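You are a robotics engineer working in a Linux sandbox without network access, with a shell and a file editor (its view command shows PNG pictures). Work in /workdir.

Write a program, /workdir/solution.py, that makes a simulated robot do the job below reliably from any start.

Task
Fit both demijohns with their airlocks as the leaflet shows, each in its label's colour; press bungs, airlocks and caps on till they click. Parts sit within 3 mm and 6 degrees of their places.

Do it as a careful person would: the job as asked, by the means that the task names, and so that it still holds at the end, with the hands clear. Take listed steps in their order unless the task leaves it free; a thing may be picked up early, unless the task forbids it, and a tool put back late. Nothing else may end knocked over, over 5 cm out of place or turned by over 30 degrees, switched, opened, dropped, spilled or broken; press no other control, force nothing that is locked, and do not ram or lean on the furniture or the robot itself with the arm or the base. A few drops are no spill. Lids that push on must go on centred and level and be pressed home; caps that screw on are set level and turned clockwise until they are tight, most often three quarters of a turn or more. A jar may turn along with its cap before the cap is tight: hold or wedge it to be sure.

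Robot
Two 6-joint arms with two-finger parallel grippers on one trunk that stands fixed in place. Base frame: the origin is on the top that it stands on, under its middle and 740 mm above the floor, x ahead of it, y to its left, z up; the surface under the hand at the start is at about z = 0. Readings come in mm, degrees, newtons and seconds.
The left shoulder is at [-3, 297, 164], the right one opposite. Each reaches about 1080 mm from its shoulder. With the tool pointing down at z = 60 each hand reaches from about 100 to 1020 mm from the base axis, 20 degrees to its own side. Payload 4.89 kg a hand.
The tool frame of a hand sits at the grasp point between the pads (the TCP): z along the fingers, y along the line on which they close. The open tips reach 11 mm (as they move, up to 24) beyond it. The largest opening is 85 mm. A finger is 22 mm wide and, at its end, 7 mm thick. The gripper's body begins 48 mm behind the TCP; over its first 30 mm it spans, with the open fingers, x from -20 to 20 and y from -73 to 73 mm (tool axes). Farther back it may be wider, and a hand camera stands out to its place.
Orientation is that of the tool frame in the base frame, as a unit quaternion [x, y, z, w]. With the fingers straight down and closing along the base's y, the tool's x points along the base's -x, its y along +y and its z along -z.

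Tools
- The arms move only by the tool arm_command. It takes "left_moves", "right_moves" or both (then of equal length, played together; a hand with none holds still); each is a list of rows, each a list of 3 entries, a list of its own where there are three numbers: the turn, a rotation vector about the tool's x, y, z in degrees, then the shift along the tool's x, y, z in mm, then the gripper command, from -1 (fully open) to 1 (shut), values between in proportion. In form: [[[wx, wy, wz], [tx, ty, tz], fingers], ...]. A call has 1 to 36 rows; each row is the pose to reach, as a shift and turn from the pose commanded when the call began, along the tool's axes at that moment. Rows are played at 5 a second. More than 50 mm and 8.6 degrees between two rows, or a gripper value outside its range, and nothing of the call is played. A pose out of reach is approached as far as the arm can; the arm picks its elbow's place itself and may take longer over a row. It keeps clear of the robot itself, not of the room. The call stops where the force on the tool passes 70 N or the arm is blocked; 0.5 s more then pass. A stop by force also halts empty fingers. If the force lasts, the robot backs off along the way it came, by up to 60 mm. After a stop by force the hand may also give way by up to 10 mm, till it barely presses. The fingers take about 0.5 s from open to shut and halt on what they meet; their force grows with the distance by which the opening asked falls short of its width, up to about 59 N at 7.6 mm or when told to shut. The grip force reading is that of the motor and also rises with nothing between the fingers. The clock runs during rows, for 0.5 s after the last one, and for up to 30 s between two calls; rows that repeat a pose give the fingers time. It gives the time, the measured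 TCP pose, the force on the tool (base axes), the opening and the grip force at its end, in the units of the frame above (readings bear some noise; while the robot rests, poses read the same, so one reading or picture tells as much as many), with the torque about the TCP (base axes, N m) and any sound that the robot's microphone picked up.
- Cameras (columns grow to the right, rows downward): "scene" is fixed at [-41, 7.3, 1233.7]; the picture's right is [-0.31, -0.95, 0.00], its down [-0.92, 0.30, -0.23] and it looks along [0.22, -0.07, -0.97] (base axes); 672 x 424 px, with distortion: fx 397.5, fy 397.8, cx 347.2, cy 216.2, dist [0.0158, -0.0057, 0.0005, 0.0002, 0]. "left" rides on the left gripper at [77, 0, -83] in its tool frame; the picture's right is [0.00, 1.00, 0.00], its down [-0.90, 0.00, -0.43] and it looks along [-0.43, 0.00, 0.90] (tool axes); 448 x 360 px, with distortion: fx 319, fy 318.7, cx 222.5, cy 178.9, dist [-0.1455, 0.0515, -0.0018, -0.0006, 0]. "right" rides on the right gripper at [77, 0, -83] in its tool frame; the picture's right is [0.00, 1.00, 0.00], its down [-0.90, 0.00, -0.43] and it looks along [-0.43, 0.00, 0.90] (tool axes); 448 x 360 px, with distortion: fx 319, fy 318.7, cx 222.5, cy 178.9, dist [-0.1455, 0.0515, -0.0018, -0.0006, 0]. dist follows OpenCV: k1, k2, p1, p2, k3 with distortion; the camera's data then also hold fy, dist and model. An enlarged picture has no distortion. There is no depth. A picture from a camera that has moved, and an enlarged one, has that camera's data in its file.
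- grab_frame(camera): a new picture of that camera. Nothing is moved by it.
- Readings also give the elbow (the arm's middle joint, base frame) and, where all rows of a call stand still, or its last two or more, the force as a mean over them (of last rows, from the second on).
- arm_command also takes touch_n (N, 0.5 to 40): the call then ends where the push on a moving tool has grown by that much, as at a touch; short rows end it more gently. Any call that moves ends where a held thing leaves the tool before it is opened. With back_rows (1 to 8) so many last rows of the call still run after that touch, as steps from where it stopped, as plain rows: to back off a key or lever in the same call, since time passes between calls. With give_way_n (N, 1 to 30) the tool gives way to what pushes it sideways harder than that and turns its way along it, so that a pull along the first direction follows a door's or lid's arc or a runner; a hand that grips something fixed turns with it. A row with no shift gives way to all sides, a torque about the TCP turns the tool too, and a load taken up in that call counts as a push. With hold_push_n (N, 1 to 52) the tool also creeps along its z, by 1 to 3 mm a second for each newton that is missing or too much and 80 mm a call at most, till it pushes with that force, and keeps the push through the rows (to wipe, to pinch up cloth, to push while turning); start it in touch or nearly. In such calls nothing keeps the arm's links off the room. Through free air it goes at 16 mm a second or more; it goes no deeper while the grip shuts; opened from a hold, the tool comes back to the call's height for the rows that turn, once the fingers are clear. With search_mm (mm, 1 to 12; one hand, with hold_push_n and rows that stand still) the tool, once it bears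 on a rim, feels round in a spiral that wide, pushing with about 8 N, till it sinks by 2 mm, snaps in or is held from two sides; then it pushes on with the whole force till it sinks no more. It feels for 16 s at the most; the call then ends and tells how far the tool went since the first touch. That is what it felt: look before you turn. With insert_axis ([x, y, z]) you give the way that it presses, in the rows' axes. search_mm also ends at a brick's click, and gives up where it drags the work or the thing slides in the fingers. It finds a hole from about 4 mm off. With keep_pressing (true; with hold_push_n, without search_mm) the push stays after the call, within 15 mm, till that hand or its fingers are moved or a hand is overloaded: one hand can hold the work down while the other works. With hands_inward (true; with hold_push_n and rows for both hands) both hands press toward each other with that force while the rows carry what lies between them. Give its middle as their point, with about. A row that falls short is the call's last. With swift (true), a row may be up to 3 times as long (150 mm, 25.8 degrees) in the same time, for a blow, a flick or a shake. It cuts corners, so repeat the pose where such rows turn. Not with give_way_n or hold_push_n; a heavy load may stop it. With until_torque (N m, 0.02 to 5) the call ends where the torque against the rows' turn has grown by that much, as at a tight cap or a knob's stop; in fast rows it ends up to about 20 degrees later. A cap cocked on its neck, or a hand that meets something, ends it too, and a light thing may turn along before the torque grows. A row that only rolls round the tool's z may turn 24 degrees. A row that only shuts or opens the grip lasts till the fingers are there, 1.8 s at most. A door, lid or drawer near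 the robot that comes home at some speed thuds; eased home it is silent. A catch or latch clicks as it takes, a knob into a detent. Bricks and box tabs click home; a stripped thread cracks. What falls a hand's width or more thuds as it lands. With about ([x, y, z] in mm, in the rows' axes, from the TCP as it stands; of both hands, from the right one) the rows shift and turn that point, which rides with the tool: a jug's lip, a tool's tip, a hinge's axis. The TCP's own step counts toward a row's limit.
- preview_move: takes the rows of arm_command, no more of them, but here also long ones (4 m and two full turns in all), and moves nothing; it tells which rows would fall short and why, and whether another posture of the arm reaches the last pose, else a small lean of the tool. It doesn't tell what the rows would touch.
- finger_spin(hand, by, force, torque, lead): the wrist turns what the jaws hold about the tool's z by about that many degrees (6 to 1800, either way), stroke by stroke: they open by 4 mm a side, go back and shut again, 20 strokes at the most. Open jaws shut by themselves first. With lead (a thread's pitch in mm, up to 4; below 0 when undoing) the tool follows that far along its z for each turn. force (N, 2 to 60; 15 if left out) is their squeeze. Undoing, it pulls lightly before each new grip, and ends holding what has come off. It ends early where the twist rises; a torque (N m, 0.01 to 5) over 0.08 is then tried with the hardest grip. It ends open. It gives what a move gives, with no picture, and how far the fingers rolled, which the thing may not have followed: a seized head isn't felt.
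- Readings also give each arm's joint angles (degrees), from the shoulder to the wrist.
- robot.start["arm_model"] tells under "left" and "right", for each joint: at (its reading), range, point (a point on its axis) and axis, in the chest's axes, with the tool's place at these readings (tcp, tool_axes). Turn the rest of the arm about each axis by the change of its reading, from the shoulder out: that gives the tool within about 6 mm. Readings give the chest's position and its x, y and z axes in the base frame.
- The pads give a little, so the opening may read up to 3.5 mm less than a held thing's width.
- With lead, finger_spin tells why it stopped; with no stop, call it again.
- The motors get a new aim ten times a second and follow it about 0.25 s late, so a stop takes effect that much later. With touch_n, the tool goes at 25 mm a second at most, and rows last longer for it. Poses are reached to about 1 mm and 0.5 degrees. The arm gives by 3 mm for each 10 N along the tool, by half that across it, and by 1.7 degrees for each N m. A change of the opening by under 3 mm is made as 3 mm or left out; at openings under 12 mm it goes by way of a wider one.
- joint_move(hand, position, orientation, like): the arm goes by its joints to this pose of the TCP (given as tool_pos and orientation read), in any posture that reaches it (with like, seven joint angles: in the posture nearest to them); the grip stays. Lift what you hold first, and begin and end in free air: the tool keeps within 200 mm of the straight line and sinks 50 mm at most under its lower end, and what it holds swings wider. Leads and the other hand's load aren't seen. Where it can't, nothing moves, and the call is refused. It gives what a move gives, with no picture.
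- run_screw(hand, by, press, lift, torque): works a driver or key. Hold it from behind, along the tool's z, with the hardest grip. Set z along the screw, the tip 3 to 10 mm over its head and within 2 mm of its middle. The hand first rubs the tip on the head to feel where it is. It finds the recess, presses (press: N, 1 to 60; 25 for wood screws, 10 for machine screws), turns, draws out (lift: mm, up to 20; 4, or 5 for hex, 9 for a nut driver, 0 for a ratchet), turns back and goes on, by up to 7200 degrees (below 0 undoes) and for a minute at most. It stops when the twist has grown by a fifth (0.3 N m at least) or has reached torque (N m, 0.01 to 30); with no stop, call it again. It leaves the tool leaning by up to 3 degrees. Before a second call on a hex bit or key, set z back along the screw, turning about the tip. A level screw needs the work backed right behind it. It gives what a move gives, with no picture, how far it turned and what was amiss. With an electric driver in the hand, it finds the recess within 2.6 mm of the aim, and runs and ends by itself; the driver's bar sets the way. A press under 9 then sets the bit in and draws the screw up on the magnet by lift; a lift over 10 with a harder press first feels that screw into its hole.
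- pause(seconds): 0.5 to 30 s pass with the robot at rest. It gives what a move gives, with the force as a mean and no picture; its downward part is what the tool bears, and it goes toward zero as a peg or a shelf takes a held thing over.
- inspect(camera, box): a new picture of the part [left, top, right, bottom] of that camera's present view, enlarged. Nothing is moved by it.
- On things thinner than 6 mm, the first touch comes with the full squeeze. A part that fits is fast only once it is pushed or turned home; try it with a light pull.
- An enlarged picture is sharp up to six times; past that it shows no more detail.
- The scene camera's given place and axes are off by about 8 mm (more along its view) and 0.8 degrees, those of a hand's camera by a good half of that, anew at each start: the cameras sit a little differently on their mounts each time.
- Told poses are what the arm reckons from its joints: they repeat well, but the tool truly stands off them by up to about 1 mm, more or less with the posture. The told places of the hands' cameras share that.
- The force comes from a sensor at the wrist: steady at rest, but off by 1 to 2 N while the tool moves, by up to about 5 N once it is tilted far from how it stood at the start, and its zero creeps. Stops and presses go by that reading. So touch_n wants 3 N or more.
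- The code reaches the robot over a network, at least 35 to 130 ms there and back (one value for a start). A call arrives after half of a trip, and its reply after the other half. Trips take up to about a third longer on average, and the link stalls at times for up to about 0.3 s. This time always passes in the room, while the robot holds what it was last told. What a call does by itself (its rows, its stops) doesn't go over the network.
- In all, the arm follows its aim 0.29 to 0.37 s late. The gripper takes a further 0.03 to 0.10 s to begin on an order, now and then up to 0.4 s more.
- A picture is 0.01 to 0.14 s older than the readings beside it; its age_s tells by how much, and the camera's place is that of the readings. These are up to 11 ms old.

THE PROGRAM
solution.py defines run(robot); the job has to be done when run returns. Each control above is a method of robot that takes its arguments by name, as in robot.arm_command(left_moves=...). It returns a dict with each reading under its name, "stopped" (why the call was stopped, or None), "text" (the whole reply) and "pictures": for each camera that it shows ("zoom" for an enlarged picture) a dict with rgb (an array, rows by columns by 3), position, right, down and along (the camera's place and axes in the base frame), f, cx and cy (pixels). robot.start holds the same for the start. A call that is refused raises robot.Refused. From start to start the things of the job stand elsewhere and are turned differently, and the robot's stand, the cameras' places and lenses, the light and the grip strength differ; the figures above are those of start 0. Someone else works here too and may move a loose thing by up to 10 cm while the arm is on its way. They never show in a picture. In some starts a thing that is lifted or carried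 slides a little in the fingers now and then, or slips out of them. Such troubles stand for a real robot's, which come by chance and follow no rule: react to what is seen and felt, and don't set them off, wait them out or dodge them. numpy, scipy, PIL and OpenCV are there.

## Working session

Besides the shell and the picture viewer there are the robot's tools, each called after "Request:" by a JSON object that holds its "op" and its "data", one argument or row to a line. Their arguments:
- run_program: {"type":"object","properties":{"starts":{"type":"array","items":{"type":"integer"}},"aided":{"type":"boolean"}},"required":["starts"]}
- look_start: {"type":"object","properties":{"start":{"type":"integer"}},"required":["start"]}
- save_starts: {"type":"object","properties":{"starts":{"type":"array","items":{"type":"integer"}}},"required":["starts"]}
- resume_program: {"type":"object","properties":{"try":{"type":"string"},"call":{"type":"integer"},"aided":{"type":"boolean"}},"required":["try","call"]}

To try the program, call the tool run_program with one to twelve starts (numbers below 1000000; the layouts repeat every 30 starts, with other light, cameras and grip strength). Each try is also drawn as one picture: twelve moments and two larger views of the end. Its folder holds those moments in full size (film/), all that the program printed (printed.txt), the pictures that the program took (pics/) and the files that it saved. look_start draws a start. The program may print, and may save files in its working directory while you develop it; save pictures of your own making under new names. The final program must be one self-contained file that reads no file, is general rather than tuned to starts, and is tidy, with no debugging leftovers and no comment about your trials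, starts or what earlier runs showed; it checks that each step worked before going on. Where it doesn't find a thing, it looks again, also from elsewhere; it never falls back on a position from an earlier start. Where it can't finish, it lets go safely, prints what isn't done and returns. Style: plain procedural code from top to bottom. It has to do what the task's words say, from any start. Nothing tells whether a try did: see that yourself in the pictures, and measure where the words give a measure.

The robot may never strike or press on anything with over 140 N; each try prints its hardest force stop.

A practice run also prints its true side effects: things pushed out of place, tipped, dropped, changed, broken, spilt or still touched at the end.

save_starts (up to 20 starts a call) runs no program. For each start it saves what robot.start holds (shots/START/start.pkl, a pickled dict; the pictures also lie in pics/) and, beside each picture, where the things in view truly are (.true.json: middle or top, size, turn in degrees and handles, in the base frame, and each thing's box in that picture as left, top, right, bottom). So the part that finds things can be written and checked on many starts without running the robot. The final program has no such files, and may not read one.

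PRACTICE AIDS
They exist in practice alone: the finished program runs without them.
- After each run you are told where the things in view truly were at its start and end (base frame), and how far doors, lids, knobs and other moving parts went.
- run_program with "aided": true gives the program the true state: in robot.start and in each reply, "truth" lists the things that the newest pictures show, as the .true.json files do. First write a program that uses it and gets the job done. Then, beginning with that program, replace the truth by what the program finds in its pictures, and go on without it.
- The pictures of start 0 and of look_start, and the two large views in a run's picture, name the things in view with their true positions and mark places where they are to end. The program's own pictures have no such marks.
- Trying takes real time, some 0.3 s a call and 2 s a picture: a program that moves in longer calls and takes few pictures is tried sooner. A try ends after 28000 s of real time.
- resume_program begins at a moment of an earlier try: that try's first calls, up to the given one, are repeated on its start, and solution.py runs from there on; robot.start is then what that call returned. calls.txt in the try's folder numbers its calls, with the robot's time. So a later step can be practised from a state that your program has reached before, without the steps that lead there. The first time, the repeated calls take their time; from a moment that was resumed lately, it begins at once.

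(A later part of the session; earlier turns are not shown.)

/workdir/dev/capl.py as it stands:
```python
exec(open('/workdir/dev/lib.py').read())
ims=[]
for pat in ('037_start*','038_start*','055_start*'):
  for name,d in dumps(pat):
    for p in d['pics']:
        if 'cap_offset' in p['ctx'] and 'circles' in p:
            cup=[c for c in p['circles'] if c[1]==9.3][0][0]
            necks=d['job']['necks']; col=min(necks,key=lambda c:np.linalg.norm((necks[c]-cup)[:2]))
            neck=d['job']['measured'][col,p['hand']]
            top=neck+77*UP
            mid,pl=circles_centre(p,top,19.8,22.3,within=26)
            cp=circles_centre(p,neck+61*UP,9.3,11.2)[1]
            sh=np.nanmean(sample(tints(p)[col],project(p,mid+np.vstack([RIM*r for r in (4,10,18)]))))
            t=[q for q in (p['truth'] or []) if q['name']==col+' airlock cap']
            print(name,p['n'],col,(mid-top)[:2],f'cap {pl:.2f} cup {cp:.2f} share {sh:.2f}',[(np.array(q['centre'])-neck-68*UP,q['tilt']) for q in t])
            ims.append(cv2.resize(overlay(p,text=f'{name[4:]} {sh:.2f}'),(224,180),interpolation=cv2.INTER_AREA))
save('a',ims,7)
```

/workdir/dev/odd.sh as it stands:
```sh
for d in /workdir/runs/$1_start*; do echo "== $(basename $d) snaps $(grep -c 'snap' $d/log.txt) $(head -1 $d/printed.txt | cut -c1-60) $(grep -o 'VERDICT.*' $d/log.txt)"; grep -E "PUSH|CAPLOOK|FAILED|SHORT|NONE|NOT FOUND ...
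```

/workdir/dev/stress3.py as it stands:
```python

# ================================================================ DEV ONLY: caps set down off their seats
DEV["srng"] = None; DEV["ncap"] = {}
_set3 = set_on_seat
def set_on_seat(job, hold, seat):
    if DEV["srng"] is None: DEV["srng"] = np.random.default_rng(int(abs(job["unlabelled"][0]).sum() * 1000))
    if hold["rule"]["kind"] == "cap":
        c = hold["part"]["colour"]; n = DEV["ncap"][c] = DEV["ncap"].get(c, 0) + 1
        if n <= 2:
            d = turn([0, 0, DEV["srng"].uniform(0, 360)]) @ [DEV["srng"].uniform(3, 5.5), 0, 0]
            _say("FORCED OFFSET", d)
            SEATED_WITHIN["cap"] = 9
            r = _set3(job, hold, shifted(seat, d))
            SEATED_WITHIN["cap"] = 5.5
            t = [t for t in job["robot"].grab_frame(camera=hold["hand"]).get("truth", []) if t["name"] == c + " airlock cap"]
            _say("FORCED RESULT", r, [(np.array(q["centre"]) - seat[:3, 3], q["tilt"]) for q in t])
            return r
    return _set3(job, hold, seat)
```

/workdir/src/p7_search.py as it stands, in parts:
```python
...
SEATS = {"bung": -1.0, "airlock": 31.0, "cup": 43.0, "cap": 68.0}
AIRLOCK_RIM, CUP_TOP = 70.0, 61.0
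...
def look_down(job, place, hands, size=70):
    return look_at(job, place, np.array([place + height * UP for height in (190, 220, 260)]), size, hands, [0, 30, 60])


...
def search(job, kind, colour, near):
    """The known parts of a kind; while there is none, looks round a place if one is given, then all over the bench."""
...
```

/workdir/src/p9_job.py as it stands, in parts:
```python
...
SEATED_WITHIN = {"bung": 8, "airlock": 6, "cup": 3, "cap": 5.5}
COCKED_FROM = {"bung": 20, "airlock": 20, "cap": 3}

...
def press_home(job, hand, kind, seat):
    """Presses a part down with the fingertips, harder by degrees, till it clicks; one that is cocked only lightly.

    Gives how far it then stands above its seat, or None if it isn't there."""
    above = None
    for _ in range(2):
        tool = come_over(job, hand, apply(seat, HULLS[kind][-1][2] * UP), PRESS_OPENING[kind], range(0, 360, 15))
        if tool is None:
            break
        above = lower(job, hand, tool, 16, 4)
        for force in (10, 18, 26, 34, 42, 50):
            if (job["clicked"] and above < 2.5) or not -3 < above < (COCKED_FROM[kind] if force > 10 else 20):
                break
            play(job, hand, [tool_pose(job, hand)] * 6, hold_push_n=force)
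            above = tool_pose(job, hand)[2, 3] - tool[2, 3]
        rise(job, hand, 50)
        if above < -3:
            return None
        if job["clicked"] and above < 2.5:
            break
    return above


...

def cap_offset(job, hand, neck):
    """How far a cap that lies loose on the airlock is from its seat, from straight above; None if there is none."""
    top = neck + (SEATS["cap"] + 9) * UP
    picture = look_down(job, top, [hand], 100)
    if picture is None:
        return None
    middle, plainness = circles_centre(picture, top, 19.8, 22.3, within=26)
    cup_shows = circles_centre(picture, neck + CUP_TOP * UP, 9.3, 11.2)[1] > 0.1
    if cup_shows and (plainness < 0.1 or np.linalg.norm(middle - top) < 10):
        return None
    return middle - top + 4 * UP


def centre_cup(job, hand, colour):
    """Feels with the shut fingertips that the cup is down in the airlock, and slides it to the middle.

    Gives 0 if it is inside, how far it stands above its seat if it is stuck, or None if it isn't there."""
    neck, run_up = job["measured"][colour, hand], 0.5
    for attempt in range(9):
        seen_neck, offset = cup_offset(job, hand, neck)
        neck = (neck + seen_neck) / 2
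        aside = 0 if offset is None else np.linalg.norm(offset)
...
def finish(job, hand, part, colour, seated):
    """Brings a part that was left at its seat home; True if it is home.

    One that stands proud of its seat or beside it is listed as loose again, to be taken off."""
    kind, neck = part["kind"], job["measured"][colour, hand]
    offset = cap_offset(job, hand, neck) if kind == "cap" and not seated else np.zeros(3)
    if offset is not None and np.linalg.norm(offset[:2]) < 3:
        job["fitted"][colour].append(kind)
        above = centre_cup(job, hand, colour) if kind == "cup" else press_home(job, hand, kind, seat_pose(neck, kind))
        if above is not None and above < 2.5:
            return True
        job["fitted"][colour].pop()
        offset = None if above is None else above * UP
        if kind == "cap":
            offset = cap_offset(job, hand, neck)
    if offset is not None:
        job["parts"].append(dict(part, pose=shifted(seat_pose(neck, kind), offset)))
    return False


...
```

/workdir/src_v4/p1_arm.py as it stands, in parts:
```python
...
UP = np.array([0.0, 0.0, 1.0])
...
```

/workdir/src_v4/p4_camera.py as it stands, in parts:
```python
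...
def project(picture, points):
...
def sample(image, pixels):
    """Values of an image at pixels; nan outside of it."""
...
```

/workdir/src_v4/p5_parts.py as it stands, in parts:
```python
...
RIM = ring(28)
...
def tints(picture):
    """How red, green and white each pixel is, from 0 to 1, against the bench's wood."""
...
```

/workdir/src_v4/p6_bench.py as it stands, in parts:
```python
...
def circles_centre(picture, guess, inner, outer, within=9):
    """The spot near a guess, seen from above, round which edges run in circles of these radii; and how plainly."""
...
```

View /workdir/pics/a.png

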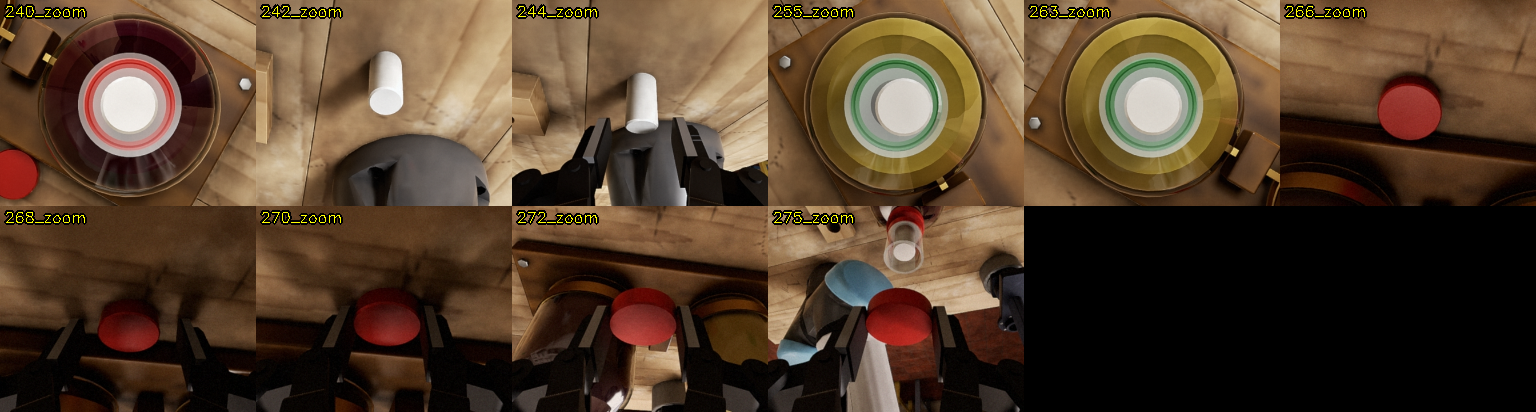

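```bash
cd /workdir && sed -i "s/cup=\[c for c in p\['circles'\] if c\[1\]==9.3\]\[0\]\[0\]/cup=p['circles'][0][0]/" dev/capl.py && python3 dev/capl.py
```

```text
037_start101 308 green [-1.3 -1.5] cap 0.18 cup 0.03 share 1.00 [(array([ 0.6, -0.5,  1. ]), 0)]
037_start94 319 green [ 4.2 -0.5] cap 0.06 cup 0.71 share 0.17 [(array([-159.1,   74.3, -260. ]), 180)]
037_start96 285 green [0.6 0.5] cap 0.24 cup 0.02 share 0.81 [(array([-0.6,  0.7,  1. ]), 0)]
037_start98 347 green [-0.1  0.1] cap 0.31 cup 0.02 share 0.86 [(array([-0.7, -0.4,  1. ]), 0)]
038_start103 405 red [4.2 2.2] cap 0.09 cup 0.59 share 0.32 [(array([ 447.9,  -85. , -260. ]), 180)]
038_start103 492 green [0.7 0.1] cap 0.34 cup 0.02 share 0.98 [(array([ 0.4, -0.9,  1. ]), 0)]
038_start104 414 red [ -2.3 -21.8] cap 0.08 cup 0.69 share 0.53 [(array([   0.1,  -71.9, -183. ]), 119)]
038_start105 345 red [ 7.3 -3.8] cap 0.08 cup 0.73 share 0.21 [(array([-187.6,  -49.6, -260. ]), 180)]
038_start105 435 green [ 5.2 -0.3] cap 0.08 cup 0.74 share 0.16 [(array([-211. ,  144.4, -260. ]), 180)]
038_start106 350 green [ 3.2 -1. ] cap 0.12 cup 0.74 share 0.17 []
038_start106 359 green [ 2.8 -0.8] cap 0.11 cup 0.70 share 0.17 []
038_start96 296 red [2.7 6.5] cap 0.08 cup 0.51 share 0.26 [(array([ 412.3, -273.5, -260. ]), 180)]
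038_start96 383 green [ 3.5 -1. ] cap 0.06 cup 0.53 share 0.19 [(array([ 106.2, -240.6, -260. ]), 180)]
055_start2 232 red [ 0.7 -5.1] cap 0.27 cup 0.09 share 1.00 [(array([ 1.3, -6.2,  4. ]), 20)]
055_start2 289 red [-2.9  0.5] cap 0.49 cup 0.10 share 1.00 [(array([-2.7,  0.8,  4. ]), 9)]
055_start2 465 green [1.9 3. ] cap 0.34 cup 0.04 share 1.00 [(array([1.6, 2.4, 3. ]), 14)]
055_start2 522 green [ 0.3 -3.4] cap 0.14 cup 0.09 share 1.00 [(array([ 1.6, -3.6,  3. ]), 14)]
055_start3 237 red [-3.3 -1.1] cap 0.47 cup 0.06 share 1.00 [(array([-4.7, -1.8,  3. ]), 16)]
055_start3 294 red [-2.3  2.7] cap 0.58 cup 0.10 share 1.00 [(array([-2.7,  2.2,  3. ]), 14)]
055_start3 372 green [-2.4 -2.1] cap 0.18 cup 0.06 share 0.99 [(array([-2.4, -2.9,  4. ]), 15)]
055_start3 429 green [ 4.8 -0.2] cap 0.21 cup 0.03 share 1.00 [(array([ 3.6, -0.9,  3. ]), 14)]
055_start3020 239 red [ 4.2 -6.2] cap 0.14 cup 0.08 share 1.00 [(array([ 4.9, -5.5,  3. ]), 23)]
055_start3020 317 green [2.1 4.4] cap 0.19 cup 0.09 share 1.00 [(array([1.3, 3. , 3. ]), 16)]
055_start4 240 red [-3.5 -1. ] cap 0.54 cup 0.07 share 1.00 [(array([-4.7, -1.8,  4. ]), 16)]
055_start4 318 green [ 3.9 -0.8] cap 0.15 cup 0.93 share 0.16 [(array([-237.3,  -40.9, -260. ]), 180)]
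055_start5 237 red [ 4.2 -0.3] cap 0.54 cup 0.10 share 1.00 [(array([5. , 0.1, 4. ]), 16)]
055_start5 294 red [ 4.1 -0.7] cap 0.67 cup 0.05 share 1.00 [(array([ 5. , -1.9,  4. ]), 15)]
055_start5 373 green [-4.7 -0. ] cap 0.22 cup 0.09 share 1.00 [(array([-3.7, -1.5,  4. ]), 17)]
055_start5 430 green [-1.2 -3.1] cap 0.15 cup 0.07 share 1.00 [(array([-0.7, -3.5,  4. ]), 16)]
```

```bash
cd /workdir && python3 - <<'E'
p='src/p9_job.py'
s=open(p).read()
a=s.index('def cap_offset'); b=s.index('def centre_cup')
s=s[:a]+'''def cap_offset(job, hand, colour):
    """How far a cap that lies loose on the airlock is from its seat, from straight above; None if there is none."""
    neck = job["measured"][colour, hand]
    top = neck + (SEATS["cap"] + 9) * UP
    picture = look_down(job, top, [hand], 100)
    if picture is None:
        return None
    middle, _ = circles_centre(picture, top, 19.8, 22.3, within=26)
    face = sample(tints(picture)[colour], project(picture, middle + np.vstack([RIM * r for r in (4, 10, 18)])))
    cup_shows = circles_centre(picture, neck + CUP_TOP * UP, 9.3, 11.2)[1] > 0.1
    return None if cup_shows and np.nan_to_num(face).mean() < 0.7 else middle - top + 4 * UP


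'''+s[b:]
s=s.replace('cap_offset(job, hand, neck)','cap_offset(job, hand, colour)')
s=s.replace('COCKED_FROM = {"bung": 20, "airlock": 20, "cap": 3}','COCKED_FROM = {"bung": 20, "airlock": 20, "cap": 4.5}')
s=s.replace('not -3 < above < (COCKED_FROM[kind] if force > 10 else 20):','not -3 < above < COCKED_FROM[kind]:')
s=s.replace('harder by degrees, till it clicks; one that is cocked only lightly.','harder by degrees, till it clicks; but not one that is cocked.')
s=s.replace('''        if above is not None and above < 2.5:
            return True
        job["fitted"]''','''        if above is not None and above < 2.5 and (job["clicked"] or kind == "cup"):
            return True
        job["fitted"]''')
s=s.replace('''    One that stands proud of its seat or beside it is listed as loose again, to be taken off."""''','''    One that stands proud of its seat, lies beside it or won't click is listed as loose again, to be taken off."""''')
open(p,'w').write(s)
E
sed -n '/^def press_home/,/^def cup_offset/p;/^def finish/,/^def park/p' src/p9_job.py; awk 'length>120' src/*.py; sh dev/mk.sh tail.py stress3.py
```

```text
def press_home(job, hand, kind, seat):
    """Presses a part down with the fingertips, harder by degrees, till it clicks; but not one that is cocked.

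    Gives how far it then stands above its seat, or None if it isn't there."""
    above = None
    for _ in range(2):
        tool = come_over(job, hand, apply(seat, HULLS[kind][-1][2] * UP), PRESS_OPENING[kind], range(0, 360, 15))
        if tool is None:
            break
        above = lower(job, hand, tool, 16, 4)
        for force in (10, 18, 26, 34, 42, 50):
            if (job["clicked"] and above < 2.5) or not -3 < above < COCKED_FROM[kind]:
                break
            play(job, hand, [tool_pose(job, hand)] * 6, hold_push_n=force)
            above = tool_pose(job, hand)[2, 3] - tool[2, 3]
        rise(job, hand, 50)
        if above < -3:
            return None
        if job["clicked"] and above < 2.5:
            break
    return above


def cup_offset(job, hand, neck):
def finish(job, hand, part, colour, seated):
    """Brings a part that was left at its seat home; True if it is home.

    One that stands proud of its seat, lies beside it or won't click is listed as loose again, to be taken off."""
    kind, neck = part["kind"], job["measured"][colour, hand]
    offset = cap_offset(job, hand, colour) if kind == "cap" and not seated else np.zeros(3)
    if offset is not None and np.linalg.norm(offset[:2]) < 3:
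        job["fitted"][colour].append(kind)
        above = centre_cup(job, hand, colour) if kind == "cup" else press_home(job, hand, kind, seat_pose(neck, kind))
        if above is not None and above < 2.5 and (job["clicked"] or kind == "cup"):
            return True
        job["fitted"][colour].pop()
        offset = None if above is None else above * UP
        if kind == "cap":
            offset = cap_offset(job, hand, colour)
    if offset is not None:
        job["parts"].append(dict(part, pose=shifted(seat_pose(neck, kind), offset)))
    return False


def fit(job, kind, colour):
    """Fits one part to the demijohn of this colour; False if that couldn't be done.

    A cap that didn't go on is laid down to be taken afresh, and the cup that it may have shifted is checked again."""
    last_seen, pushes, missed_cap = None, 0, False
    for _ in range(14):
        seat = seat_pose(job["necks"][colour], kind)
        part = min(search(job, kind, colour, last_seen), key=lambda part: apart(part["pose"], seat)[0], default=None)
        if part is None:
            return False
        forget(job, part)
        last_seen = part["pose"][:3, 3]
        plan = choose_plan(job, part, seat)
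        if (plan is None or plan["cost"] > HEMMED_IN) and last_seen[2] < 60 and pushes < 4:
            pushes += 1
            pushed_to = push_clear(job, part)
            if pushed_to is not None:
                last_seen = pushed_to
                continue
        if plan is None:
            job["barren"].append({"place": last_seen, "colour": part["colour"] or "white"})
            continue
        hand = plan["hand"]
        neck = measure_neck(job, colour, hand)
        if neck is None:
            return False
        if missed_cap and last_seen[2] < 100:
            centre_cup(job, hand, colour)
            missed_cap = False
        hold, seated = pick_up(job, part, plan), False
        if hold is not None:
            job["clicked"] = False
            seated = plan["direct"] and not missed_cap and set_on_seat(job, hold, seat_pose(neck, kind))
            if holding(job, hold):
                put_down(job, hold)
            last_seen = (tool_pose(job, hand) @ hold["grip"])[:3, 3]
        if np.linalg.norm((last_seen - neck)[:2]) < 50:
            if finish(job, hand, part, colour, seated):
                return True
            missed_cap = kind == "cap"
    return False


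def park(job):
2065 solution.py
```

Request:
{"op": "run_program", "data": {
  "starts": [1,2,6,7,8,9],
  "aided": true
}}

```text
start 1: the program ran to its end; ended at 870 s after 382 calls; force stops 1, the hardest at 171 N; side effects: none; picture: runs/056_start1/film.png
truly, at the start (base frame, mm): bubble cup middle [216.0, 82.0, 18.0], turned 16.0 degrees; bubble cup middle [227.0, -29.0, 18.0], turned 83.0 degrees; red bung middle [426.0, 292.0, 15.0], turned -123.0 degrees; red airlock middle [307.0, -411.0, 18.0], turned 153.0 degrees; red airlock cap middle [207.0, -178.0, 6.0], turned -140.0 degrees; green bung middle [422.0, 190.0, 15.0], turned -153.0 degrees; green airlock middle [398.0, -244.0, 39.0], turned -117.0 degrees; green airlock cap middle [108.0, -197.0, 6.0], turned -59.0 degrees; airlock leaflet middle [621.0, 203.0, 133.0], turned -96.0 degrees; bung block middle [310.0, 190.0, 10.0], turned -90.0 degrees; airlock block middle [310.0, -330.0, 14.0], turned -90.0 degrees
truly, at the end (base frame, mm): bubble cup middle [320.0, -155.0, 241.0], turned -18.0 degrees; bubble cup middle [320.0, 15.0, 241.0], turned 70.0 degrees; red bung middle [320.0, 15.0, 197.0], turned -14.0 degrees; red airlock middle [320.0, 15.0, 229.0], turned -12.0 degrees; red airlock cap middle [320.0, 15.0, 266.0], turned -66.0 degrees; green bung middle [320.0, -155.0, 197.0], turned 175.0 degrees; green airlock middle [320.0, -155.0, 229.0], turned -104.0 degrees; green airlock cap middle [320.0, -155.0, 266.0], turned 12.0 degrees
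Both demijohns are fitted.
calls 378 pics 113 cpu 59 clock 870.3 MB 558

start 2: the program ran to its end; ended at 570 s after 256 calls; force stops 0; side effects: none; picture: runs/056_start2/film.png
truly, at the start (base frame, mm): bubble cup middle [360.0, 214.0, 18.0], turned 176.0 degrees; bubble cup middle [400.0, 374.0, 18.0], turned 106.0 degrees; red bung middle [326.0, 481.0, 15.0], turned -127.0 degrees; red airlock cap middle [209.0, -410.0, 6.0], turned 117.0 degrees; green bung middle [275.0, 215.0, 16.0], turned 113.0 degrees; green airlock middle [202.0, -83.0, 18.0], turned 143.0 degrees; green airlock cap middle [200.0, -201.0, 6.0], turned 86.0 degrees; airlock leaflet middle [618.0, 304.0, 133.0], turned -103.0 degrees; airlock block middle [310.0, -230.0, 14.0], turned -90.0 degrees; bung block middle [310.0, 290.0, 10.0], turned -90.0 degrees
truly, at the end (base frame, mm): bubble cup middle [320.0, 115.0, 241.0], turned -166.0 degrees; bubble cup middle [320.0, -56.0, 241.0], turned 42.0 degrees; red bung middle [320.0, 115.0, 197.0], turned 161.0 degrees; red airlock middle [320.0, 115.0, 229.0], turned -129.0 degrees; red airlock cap middle [320.0, 115.0, 266.0], turned -16.0 degrees; green bung middle [320.0, -55.0, 197.0], turned 133.0 degrees; green airlock middle [320.0, -55.0, 229.0], turned -150.0 degrees; green airlock cap middle [320.0, -55.0, 266.0], turned 54.0 degrees
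Both demijohns are fitted.
calls 253 pics 72 cpu 42 clock 569.6 MB 772

start 6: the program ran to its end; ended at 1300 s after 572 calls; force stops 0; side effects: none; picture: runs/056_start6/film.png
truly, at the start (base frame, mm): bubble cup middle [221.0, 90.0, 18.0], turned -120.0 degrees; bubble cup middle [284.0, 300.0, 18.0], turned -71.0 degrees; red bung middle [294.0, 368.0, 15.0], turned 158.0 degrees; red airlock middle [128.0, -67.0, 18.0], turned 25.0 degrees; red airlock cap middle [446.0, -394.0, 6.0], turned -40.0 degrees; green bung middle [118.0, 167.0, 15.0], turned -139.0 degrees; green airlock middle [190.0, -160.0, 18.0], turned 4.0 degrees; green airlock cap middle [295.0, -419.0, 6.0], turned -104.0 degrees; airlock leaflet middle [632.0, 348.0, 133.0], turned -73.0 degrees; bung block middle [310.0, 190.0, 10.0], turned -90.0 degrees; airlock block middle [310.0, -330.0, 14.0], turned -90.0 degrees
truly, at the end (base frame, mm): bubble cup middle [319.0, 16.0, 241.0], turned -137.0 degrees; bubble cup middle [490.0, -298.0, 51.0], turned -142.0 degrees; red bung middle [320.0, 15.0, 197.0], turned 145.0 degrees; red airlock middle [320.0, 15.0, 229.0], turned 136.0 degrees; red airlock cap middle [320.0, 15.0, 266.0], turned -23.0 degrees; green bung middle [320.0, -155.0, 197.0], turned -155.0 degrees; green airlock middle [495.0, -299.0, 39.0], turned -95.0 degrees; green airlock cap middle [497.0, -301.0, 80.0], turned -117.0 degrees
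Not done: cap on the green demijohn
calls 568 pics 194 cpu 105 clock 1300.1 MB 569

start 7: the program ran to its end; ended at 1063 s after 501 calls; force stops 0; side effects: none; picture: runs/056_start7/film.png
truly, at the start (base frame, mm): bubble cup middle [406.0, 362.0, 18.0], turned -166.0 degrees; bubble cup middle [397.0, 161.0, 18.0], turned 76.0 degrees; red bung middle [458.0, 137.0, 15.0], turned -56.0 degrees; red airlock middle [415.0, -101.0, 21.0], turned 54.0 degrees; red airlock cap middle [348.0, -416.0, 6.0], turned -128.0 degrees; green bung middle [265.0, 327.0, 15.0], turned 24.0 degrees; green airlock middle [491.0, -384.0, 18.0], turned 141.0 degrees; green airlock cap middle [147.0, -245.0, 6.0], turned 138.0 degrees; airlock leaflet middle [626.0, 362.0, 133.0], turned -84.0 degrees
truly, at the end (base frame, mm): bubble cup middle [319.0, -104.0, 241.0], turned 104.0 degrees; bubble cup middle [319.0, 65.0, 241.0], turned 59.0 degrees; red bung middle [320.0, 65.0, 197.0], turned -40.0 degrees; red airlock middle [320.0, 65.0, 229.0], turned -129.0 degrees; green bung middle [320.0, -105.0, 197.0], turned 70.0 degrees; green airlock middle [320.0, -105.0, 229.0], turned -149.0 degrees; green airlock cap middle [320.0, -105.0, 266.0], turned -130.0 degrees; airlock leaflet middle [626.0, 362.0, 133.0], turned -84.0 degrees
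Both demijohns are fitted.
calls 496 pics 153 cpu 68 clock 1062.3 MB 580

start 8: the program ran to its end; ended at 941 s after 422 calls; force stops 0; side effects: none; picture: runs/056_start8/film.png
truly, at the start (base frame, mm): bubble cup middle [271.0, 298.0, 18.0], turned 88.0 degrees; bubble cup middle [400.0, 261.0, 18.0], turned 97.0 degrees; red bung middle [115.0, 281.0, 15.0], turned -54.0 degrees; red airlock middle [156.0, -237.0, 18.0], turned -83.0 degrees; red airlock cap middle [443.0, -401.0, 6.0], turned 128.0 degrees; green bung middle [192.0, -108.0, 15.0], turned 83.0 degrees; green airlock middle [280.0, -261.0, 18.0], turned -174.0 degrees; green airlock cap middle [221.0, -451.0, 6.0], turned 34.0 degrees; airlock leaflet middle [578.0, 214.0, 133.0], turned -86.0 degrees; bung block middle [310.0, 190.0, 10.0], turned -90.0 degrees
truly, at the end (base frame, mm): bubble cup middle [320.0, -156.0, 241.0], turned 143.0 degrees; red bung middle [320.0, 15.0, 197.0], turned 134.0 degrees; red airlock middle [320.0, 15.0, 229.0], turned -16.0 degrees; red airlock cap middle [320.0, 15.0, 266.0], turned 168.0 degrees; green bung middle [320.0, -155.0, 197.0], turned 88.0 degrees; green airlock middle [320.0, -155.0, 229.0], turned 119.0 degrees; green airlock cap middle [320.0, -155.0, 266.0], turned 28.0 degrees
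Both demijohns are fitted.
calls 417 pics 127 cpu 62 clock 940.7 MB 596

start 9: the program ran to its end; ended at 1377 s after 620 calls; force stops 0; side effects: none; picture: runs/056_start9/film.png
truly, at the start (base frame, mm): bubble cup middle [243.0, 220.0, 18.0], turned 107.0 degrees; bubble cup middle [336.0, 480.0, 18.0], turned -161.0 degrees; red bung middle [143.0, 213.0, 15.0], turned 37.0 degrees; red airlock middle [291.0, -334.0, 18.0], turned -11.0 degrees; red airlock cap middle [490.0, -236.0, 6.0], turned 12.0 degrees; green bung middle [435.0, 352.0, 15.0], turned 59.0 degrees; green airlock middle [450.0, -176.0, 18.0], turned -178.0 degrees; green airlock cap middle [72.0, -184.0, 6.0], turned 136.0 degrees; airlock leaflet middle [615.0, 384.0, 133.0], turned -101.0 degrees; airlock block middle [310.0, -230.0, 14.0], turned -90.0 degrees
truly, at the end (base frame, mm): bubble cup middle [319.0, -55.0, 241.0], turned 105.0 degrees; red bung middle [320.0, 115.0, 198.0], turned 64.0 degrees; red airlock middle [451.0, 446.0, 19.0], turned -122.0 degrees; red airlock cap middle [491.0, 452.0, 21.0], turned -37.0 degrees; green bung middle [320.0, -55.0, 197.0], turned 0.0 degrees; green airlock middle [320.0, -55.0, 229.0], turned -135.0 degrees; green airlock cap middle [320.0, -55.0, 266.0], turned 171.0 degrees; airlock leaflet middle [615.0, 384.0, 133.0], turned -101.0 degrees
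Not done: cap on the red demijohn
calls 615 pics 209 cpu 92 clock 1377.0 MB 578
```

```bash
cd /workdir; f() { sed -E 's/ +/ /g; s/\[ /[/g; s/ cpu [0-9.]+//' | cut -c1-190; }; echo "== 1"; grep -B7 -A6 "force on" runs/056_start1/log.txt | f; echo "== 6"; awk '/fit > green cap/{f=1} f' runs/056_start6/log.txt | grep -vE "mouth|r15$|r9.3|cup_offset" | f | head -48
```

```text
== 1
[693.2] has_slid ok gain 0.00 [0. 0. 19.5] pitch -0.1 w 41.6 tilt 0 err [-1.1 -0.1 0. ] Ttilt 0 #299
[696.0] FORCED OFFSET [-4.1 -1.4 0. ]
[696.0] has_slid ok gain 0.00 [0. 0. 19.5] pitch -0.1 w 41.6 tilt 0 err [-0.4 -0. 0. ] Ttilt 0 #301
[699.9] has_slid ok gain 0.00 [0. 0. 19.5] pitch -0.1 w 41.6 tilt 0 err [-0.9 -0.4 0.3] Ttilt 0 #303
[706.4] lower above 7.5 w 41.6 F [0.3, -0.3, 0.7] #306
[709.8] FORCED RESULT True [(array([-5.3, -0.3, 4. ]), 0)]
[716.0] lower above 3.5 w 19.5 F [-2.7, -1.4, 10.7] #311
[722.2] !! call 314 stopped in row 6 (right hand): the force on the tool passed its limit at 171 N (the readings are from after th ['heard: thud']
[728.7] lower above -3.7 w 19.5 F [-0.2, -0.4, 0.8] #317
[730.4] press_home None #318
[732.5] circles_centre [303.1 -172.3 275. ] d [-17.2 -17.6 0. ] plain 0.13 r19.8 #320
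[732.5] circles_centre [316.8 -155.8 259. ] d [-3.5 -1.1 0. ] plain 0.84 r9.3 #320
[732.5] cap_offset CAPLOOK None #320
[732.5] look_at NONE [316. -155.8 20. ] #320
== 6
[750.8] fit > green cap
[750.8] choose_plan right w42 cost 7.9 direct True grip [-3. 0. 20.] pitch 15.0 open 62 lean 15 park -35.0 #334
[756.9] still_there True [296.8 -419.6 6. ] tilt 0 hd 0 m 0.94/1461 err [1.8 -0.6 0. ] Ttilt 0 #336
[762.5] still_there True [296.8 -419.9 6. ] tilt 0 hd 0 m 0.91/1560 err [1.8 -0.9 0. ] Ttilt 0 #338
[764.0] set_fingers GRIP 35 w 40.8 gf 35.7 #339
[764.0] has_slid ok gain 0.00 [-3.3 0. 20.1] pitch 14.9 w 40.8 tilt 0 err [1.2 -1.4 0. ] Ttilt 0 #340
[766.8] FORCED OFFSET [3.7 -0.9 0. ]
[766.8] has_slid ok gain 0.00 [-3.3 0. 20.1] pitch 14.9 w 40.8 tilt 0 err [0.9 -0.7 0.4] Ttilt 0 #342
[770.1] has_slid ok gain 0.00 [-3.3 0. 20.1] pitch 14.9 w 40.8 tilt 0 err [1.4 -0.2 0.1] Ttilt 0 #344
[776.8] lower above 8.1 w 40.8 F [0.5, -0.8, 1.8] #347
[780.2] FORCED RESULT True [(array([1.7, -1.5, 4. ]), 2)]
[786.8] lower above 4.2 w 19.9 F [-0.1, 0.0, 3.0] #352
[806.5] lower above 3.9 w 18.5 F [-0.3, 0.4, 0.8] #362
[819.6] press_home 3.276357408133947 #369
[822.1] circles_centre [323.9 -154.1 275. ] d [2.6 0.4 0. ] plain 0.35 r19.8 #371
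[822.1] cap_offset CAPLOOK [2.6 0.4 4. ] #371
[822.1] choose_plan right w42 cost 1.0 direct True grip [0. 0. 18.5] pitch 0.0 open 62 lean 0 park -35.0 #371
[826.4] still_there True [323.9 -154.1 270. ] tilt 0 hd 0 m 0.94/1508 err [0.9 0.9 0. ] Ttilt 2 #373
[832.0] still_there True [323.9 -154.1 270. ] tilt 0 hd 0 m 0.89/1484 err [0.9 0.9 0. ] Ttilt 2 #375
[833.6] set_fingers GRIP 35 w 40.8 gf 36.1 #376
[833.6] has_slid ok gain 0.00 [0.5 0. 21. ] pitch 0.1 w 40.8 tilt 0 err [1.1 0. 0. ] Ttilt 2 #377
[836.4] !! call 378 ['heard: pop']
[836.4] put_down > 
[836.4] has_slid ok gain 0.00 [0.5 0. 21. ] pitch 0.1 w 40.8 tilt 0 err [1. 0.3 0.9] Ttilt 3 #379
[839.7] has_slid ok gain 0.00 [0.5 0. 21. ] pitch 0.1 w 40.8 tilt 0 err [0.4 -0.4 1.3] Ttilt 3 #381
[842.4] follow SHORT [0.4 1. 45.2] [-0.2, 0.0, 1.6] #382
[843.5] lower above 75.3 w 40.8 F [-0.3, 0.2, 1.8] #383
[847.7] put_down done #385
[861.1] recognise NONE at [518.5 -264. 18. ] green (2 pics) #393
[867.9] recognise NONE at [516.9 -300.7 18. ] green (2 pics) #397
[922.2] note_loose_things spots 62 #419
[930.8] recognise NONE at [499. -326.2 18. ] green (2 pics) #423
[944.2] recognise NONE at [136.8 665. 18. ] green (2 pics) #428
[958.1] recognise NONE at [526.1 -304.7 18. ] green (2 pics) #433
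[965.1] recognise NONE at [511.7 -286.3 18. ] green (2 pics) #437
[1013.7] note_loose_things spots 57 #459
[1024.5] recognise NONE at [497. -308. 18.] green (2 pics) #463
[1037.2] recognise NONE at [96. 682.7 18. ] green (2 pics) #468
[1052.3] recognise NONE at [540.6 -337.9 18. ] green (2 pics) #473
[1060.1] recognise NONE at [489.2 -379.6 18. ] green (2 pics) #477
[1076.6] recognise NONE at [626. 677.4 18. ] green (2 pics) #482
[1126.0] note_loose_things spots 79 #503
[1135.3] recognise NONE at [545.2 -319.6 18. ] green (2 pics) #507
[1149.5] recognise NONE at [279.5 621.9 18. ] green (2 pics) #512
[1159.3] recognise NONE at [559.8 736.9 18. ] green (2 pics) #516
[1169.3] recognise NONE at [436.9 623.3 18. ] green (2 pics) #520
[1177.4] recognise NONE at [523.9 631. 18. ] green (2 pics) #524
[1231.7] note_loose_things spots 49 #545
```

```bash
cd /workdir && f() { sed -E 's/ +/ /g; s/\[ /[/g; s/ cpu [0-9.]+//' | cut -c1-190; }; echo "== 9"; awk '/fit > red cap/{f=1} f' runs/056_start9/log.txt | grep -vE "mouth|r15$|r9.3|cup_offset" | f | head -52
```

```text
== 9
[490.9] fit > red cap
[490.9] choose_plan left w42 cost 1.3 direct True grip [0. 0. 18.5] pitch 0.0 open 62 lean 0 park -35.0 #203
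[494.7] still_there True [490.1 -235. 6. ] tilt 0 hd 0 m 0.93/1497 err [0.1 1. 0. ] Ttilt 0 #205
[500.4] still_there True [489.7 -235.3 6. ] tilt 0 hd 0 m 0.92/1488 err [-0.3 0.7 0. ] Ttilt 0 #207
[502.1] set_fingers GRIP 35 w 41.6 gf 28.5 #208
[502.1] has_slid ok gain 0.00 [0.5 0. 18.4] pitch 0.2 w 41.6 tilt 0 err [-0.3 -0.6 0. ] Ttilt 0 #209
[504.6] !! call 210 stopped in row 10 (left hand): the held thing left the tool; the commanded pose is now the measured one ['heard: thud']
[504.6] follow SHORT [-0.3 -0.6 -0.8] [-0.5, 1.2, 0.7] #210
[505.7] pick_up NONE #211
[520.1] recognise red cap [491.3 -233.8 6. ] tilt 0 hd 0 m [91. 94.] err [0.3 0.2 0. ] Ttilt 0 #219
[520.1] choose_plan left w42 cost 0.8 direct True grip [0. 0. 18.5] pitch 0.0 open 62 lean 0 park -35.0 #219
[524.0] still_there True [491. -233.5 6. ] tilt 0 hd 0 m 0.94/1495 err [-0. 0.5 0. ] Ttilt 0 #221
[529.6] still_there True [491. -233.5 6. ] tilt 0 hd 0 m 0.93/1491 err [-0. 0.5 0. ] Ttilt 0 #223
[531.3] set_fingers GRIP 35 w 41.2 gf 28.5 #224
[531.3] has_slid ok gain 0.00 [-0.6 -0. 19. ] pitch 0.3 w 41.2 tilt 0 err [0. -0.3 -0. ] Ttilt 0 #225
[534.2] FORCED OFFSET [3.5 3. 0. ]
[534.2] has_slid ok gain 0.00 [-0.6 -0. 19. ] pitch 0.3 w 41.2 tilt 0 err [0.3 0.4 -0.5] Ttilt 0 #227
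[538.1] has_slid ok gain 0.00 [-0.6 -0. 19. ] pitch 0.3 w 40.8 tilt 0 err [-0.1 0.4 2.2] Ttilt 0 #229
[544.8] lower above 9.3 w 40.8 F [0.0, 0.2, 0.3] #232
[552.0] SEARCH [-0.5 -1.8 -4.5] it sank and bears again, or is held from
[555.5] FORCED RESULT True [(array([2. , 1.8, 3. ]), 3)]
[561.9] lower above 3.8 w 20.4 F [0.5, 0.4, 2.3] #238
[582.5] lower above 2.9 w 21.2 F [0.2, 0.6, 2.0] #248
[595.8] press_home 1.776357408133947 #255
[598.2] circles_centre [322.2 117.9 275. ] d [2.2 1.7 0. ] plain 0.69 r19.8 #257
[598.2] cap_offset CAPLOOK [2.2 1.7 4. ] #257
[598.2] choose_plan left w42 cost 0.9 direct True grip [0. 0. 18.5] pitch 0.0 open 62 lean 0 park -35.0 #257
[602.6] still_there True [322.2 117.9 270. ] tilt 0 hd 0 m 0.93/1499 err [-0.8 0.9 2. ] Ttilt 2 #259
[608.3] still_there True [322.2 117.9 270. ] tilt 0 hd 0 m 0.87/1492 err [-0.8 0.9 2. ] Ttilt 2 #261
[610.0] set_fingers GRIP 35 w 41.6 gf 29.0 #262
[610.0] has_slid ok gain 0.00 [-0.4 0. 20.4] pitch 0.2 w 41.6 tilt 0 err [-0. 0.1 1. ] Ttilt 2 #263
[612.9] !! call 264 ['heard: pop, pop']
[612.9] put_down > 
[612.9] has_slid ok gain 0.00 [-0.4 0. 20.4] pitch 0.2 w 41.6 tilt 1 err [0.2 -0. 2.6] Ttilt 3 #265
[616.6] has_slid ok gain 0.00 [-0.4 0. 20.4] pitch 0.2 w 41.6 tilt 0 err [-0.5 0.1 3. ] Ttilt 2 #267
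[619.4] follow SHORT [-0.3 0.8 44.9] [0.1, 1.4, 1.0] #268
[620.5] lower above 74.6 w 41.2 F [0.1, 1.0, 3.1] #269
[624.8] put_down done #271
[637.0] recognise red cap [437.2 514.7 21. ] tilt 90 hd -129 m [97. 57.] err [-7.8 4.7 -0. ] Ttilt 80 #279
[645.7] choose_plan left w42 cost 10.1 direct True grip [4.5 0. 18.5] pitch -45.0 open 62 lean 45 park -35.0 #283
[651.1] circles_centre [319.5 116.5 268. ] d [-0.5 0.3 0. ] plain 0.43 r15 #285
[661.2] circles_centre [319.3 116.2 268. ] d [-0.7 0. 0. ] plain 0.44 r15 #290
[661.2] centre_cup None #290
[665.4] still_there False [437.2 514.7 21. ] tilt 90 hd 51 m 0.32/832 err [-10.8 8.7 -0. ] Ttilt 80 #292
[665.4] pick_up NONE #292
[680.3] recognise red cap [447.2 506.2 20.5] tilt 99 hd -143 m [86. 91.] err [-0.8 0.2 -0.5] Ttilt 80 #300
[690.3] choose_plan left w42 cost 9.4 direct True grip [4.5 0. 18.5] pitch -45.0 open 62 lean 36 park -35.0 #304
[695.0] still_there True [447.8 507.1 20.5] tilt 81 hd 38 m 0.94/875 err [-0.2 1.1 -0.5] Ttilt 80 #306
[700.5] still_there True [447.4 507. 20.5] tilt 81 hd 38 m 0.77/801 err [-0.6 1. -0.5] Ttilt 80 #308
[702.1] set_fingers GRIP 35 w 40.8 gf 28.6 #309
[702.1] has_slid ok gain 0.00 [5.7 -0. 19.1] pitch -45.1 w 40.8 tilt 81 err [0.2 0.3 -0.5] Ttilt 80 #310
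[705.1] FORCED OFFSET [2.2 -2.3 0. ]
```

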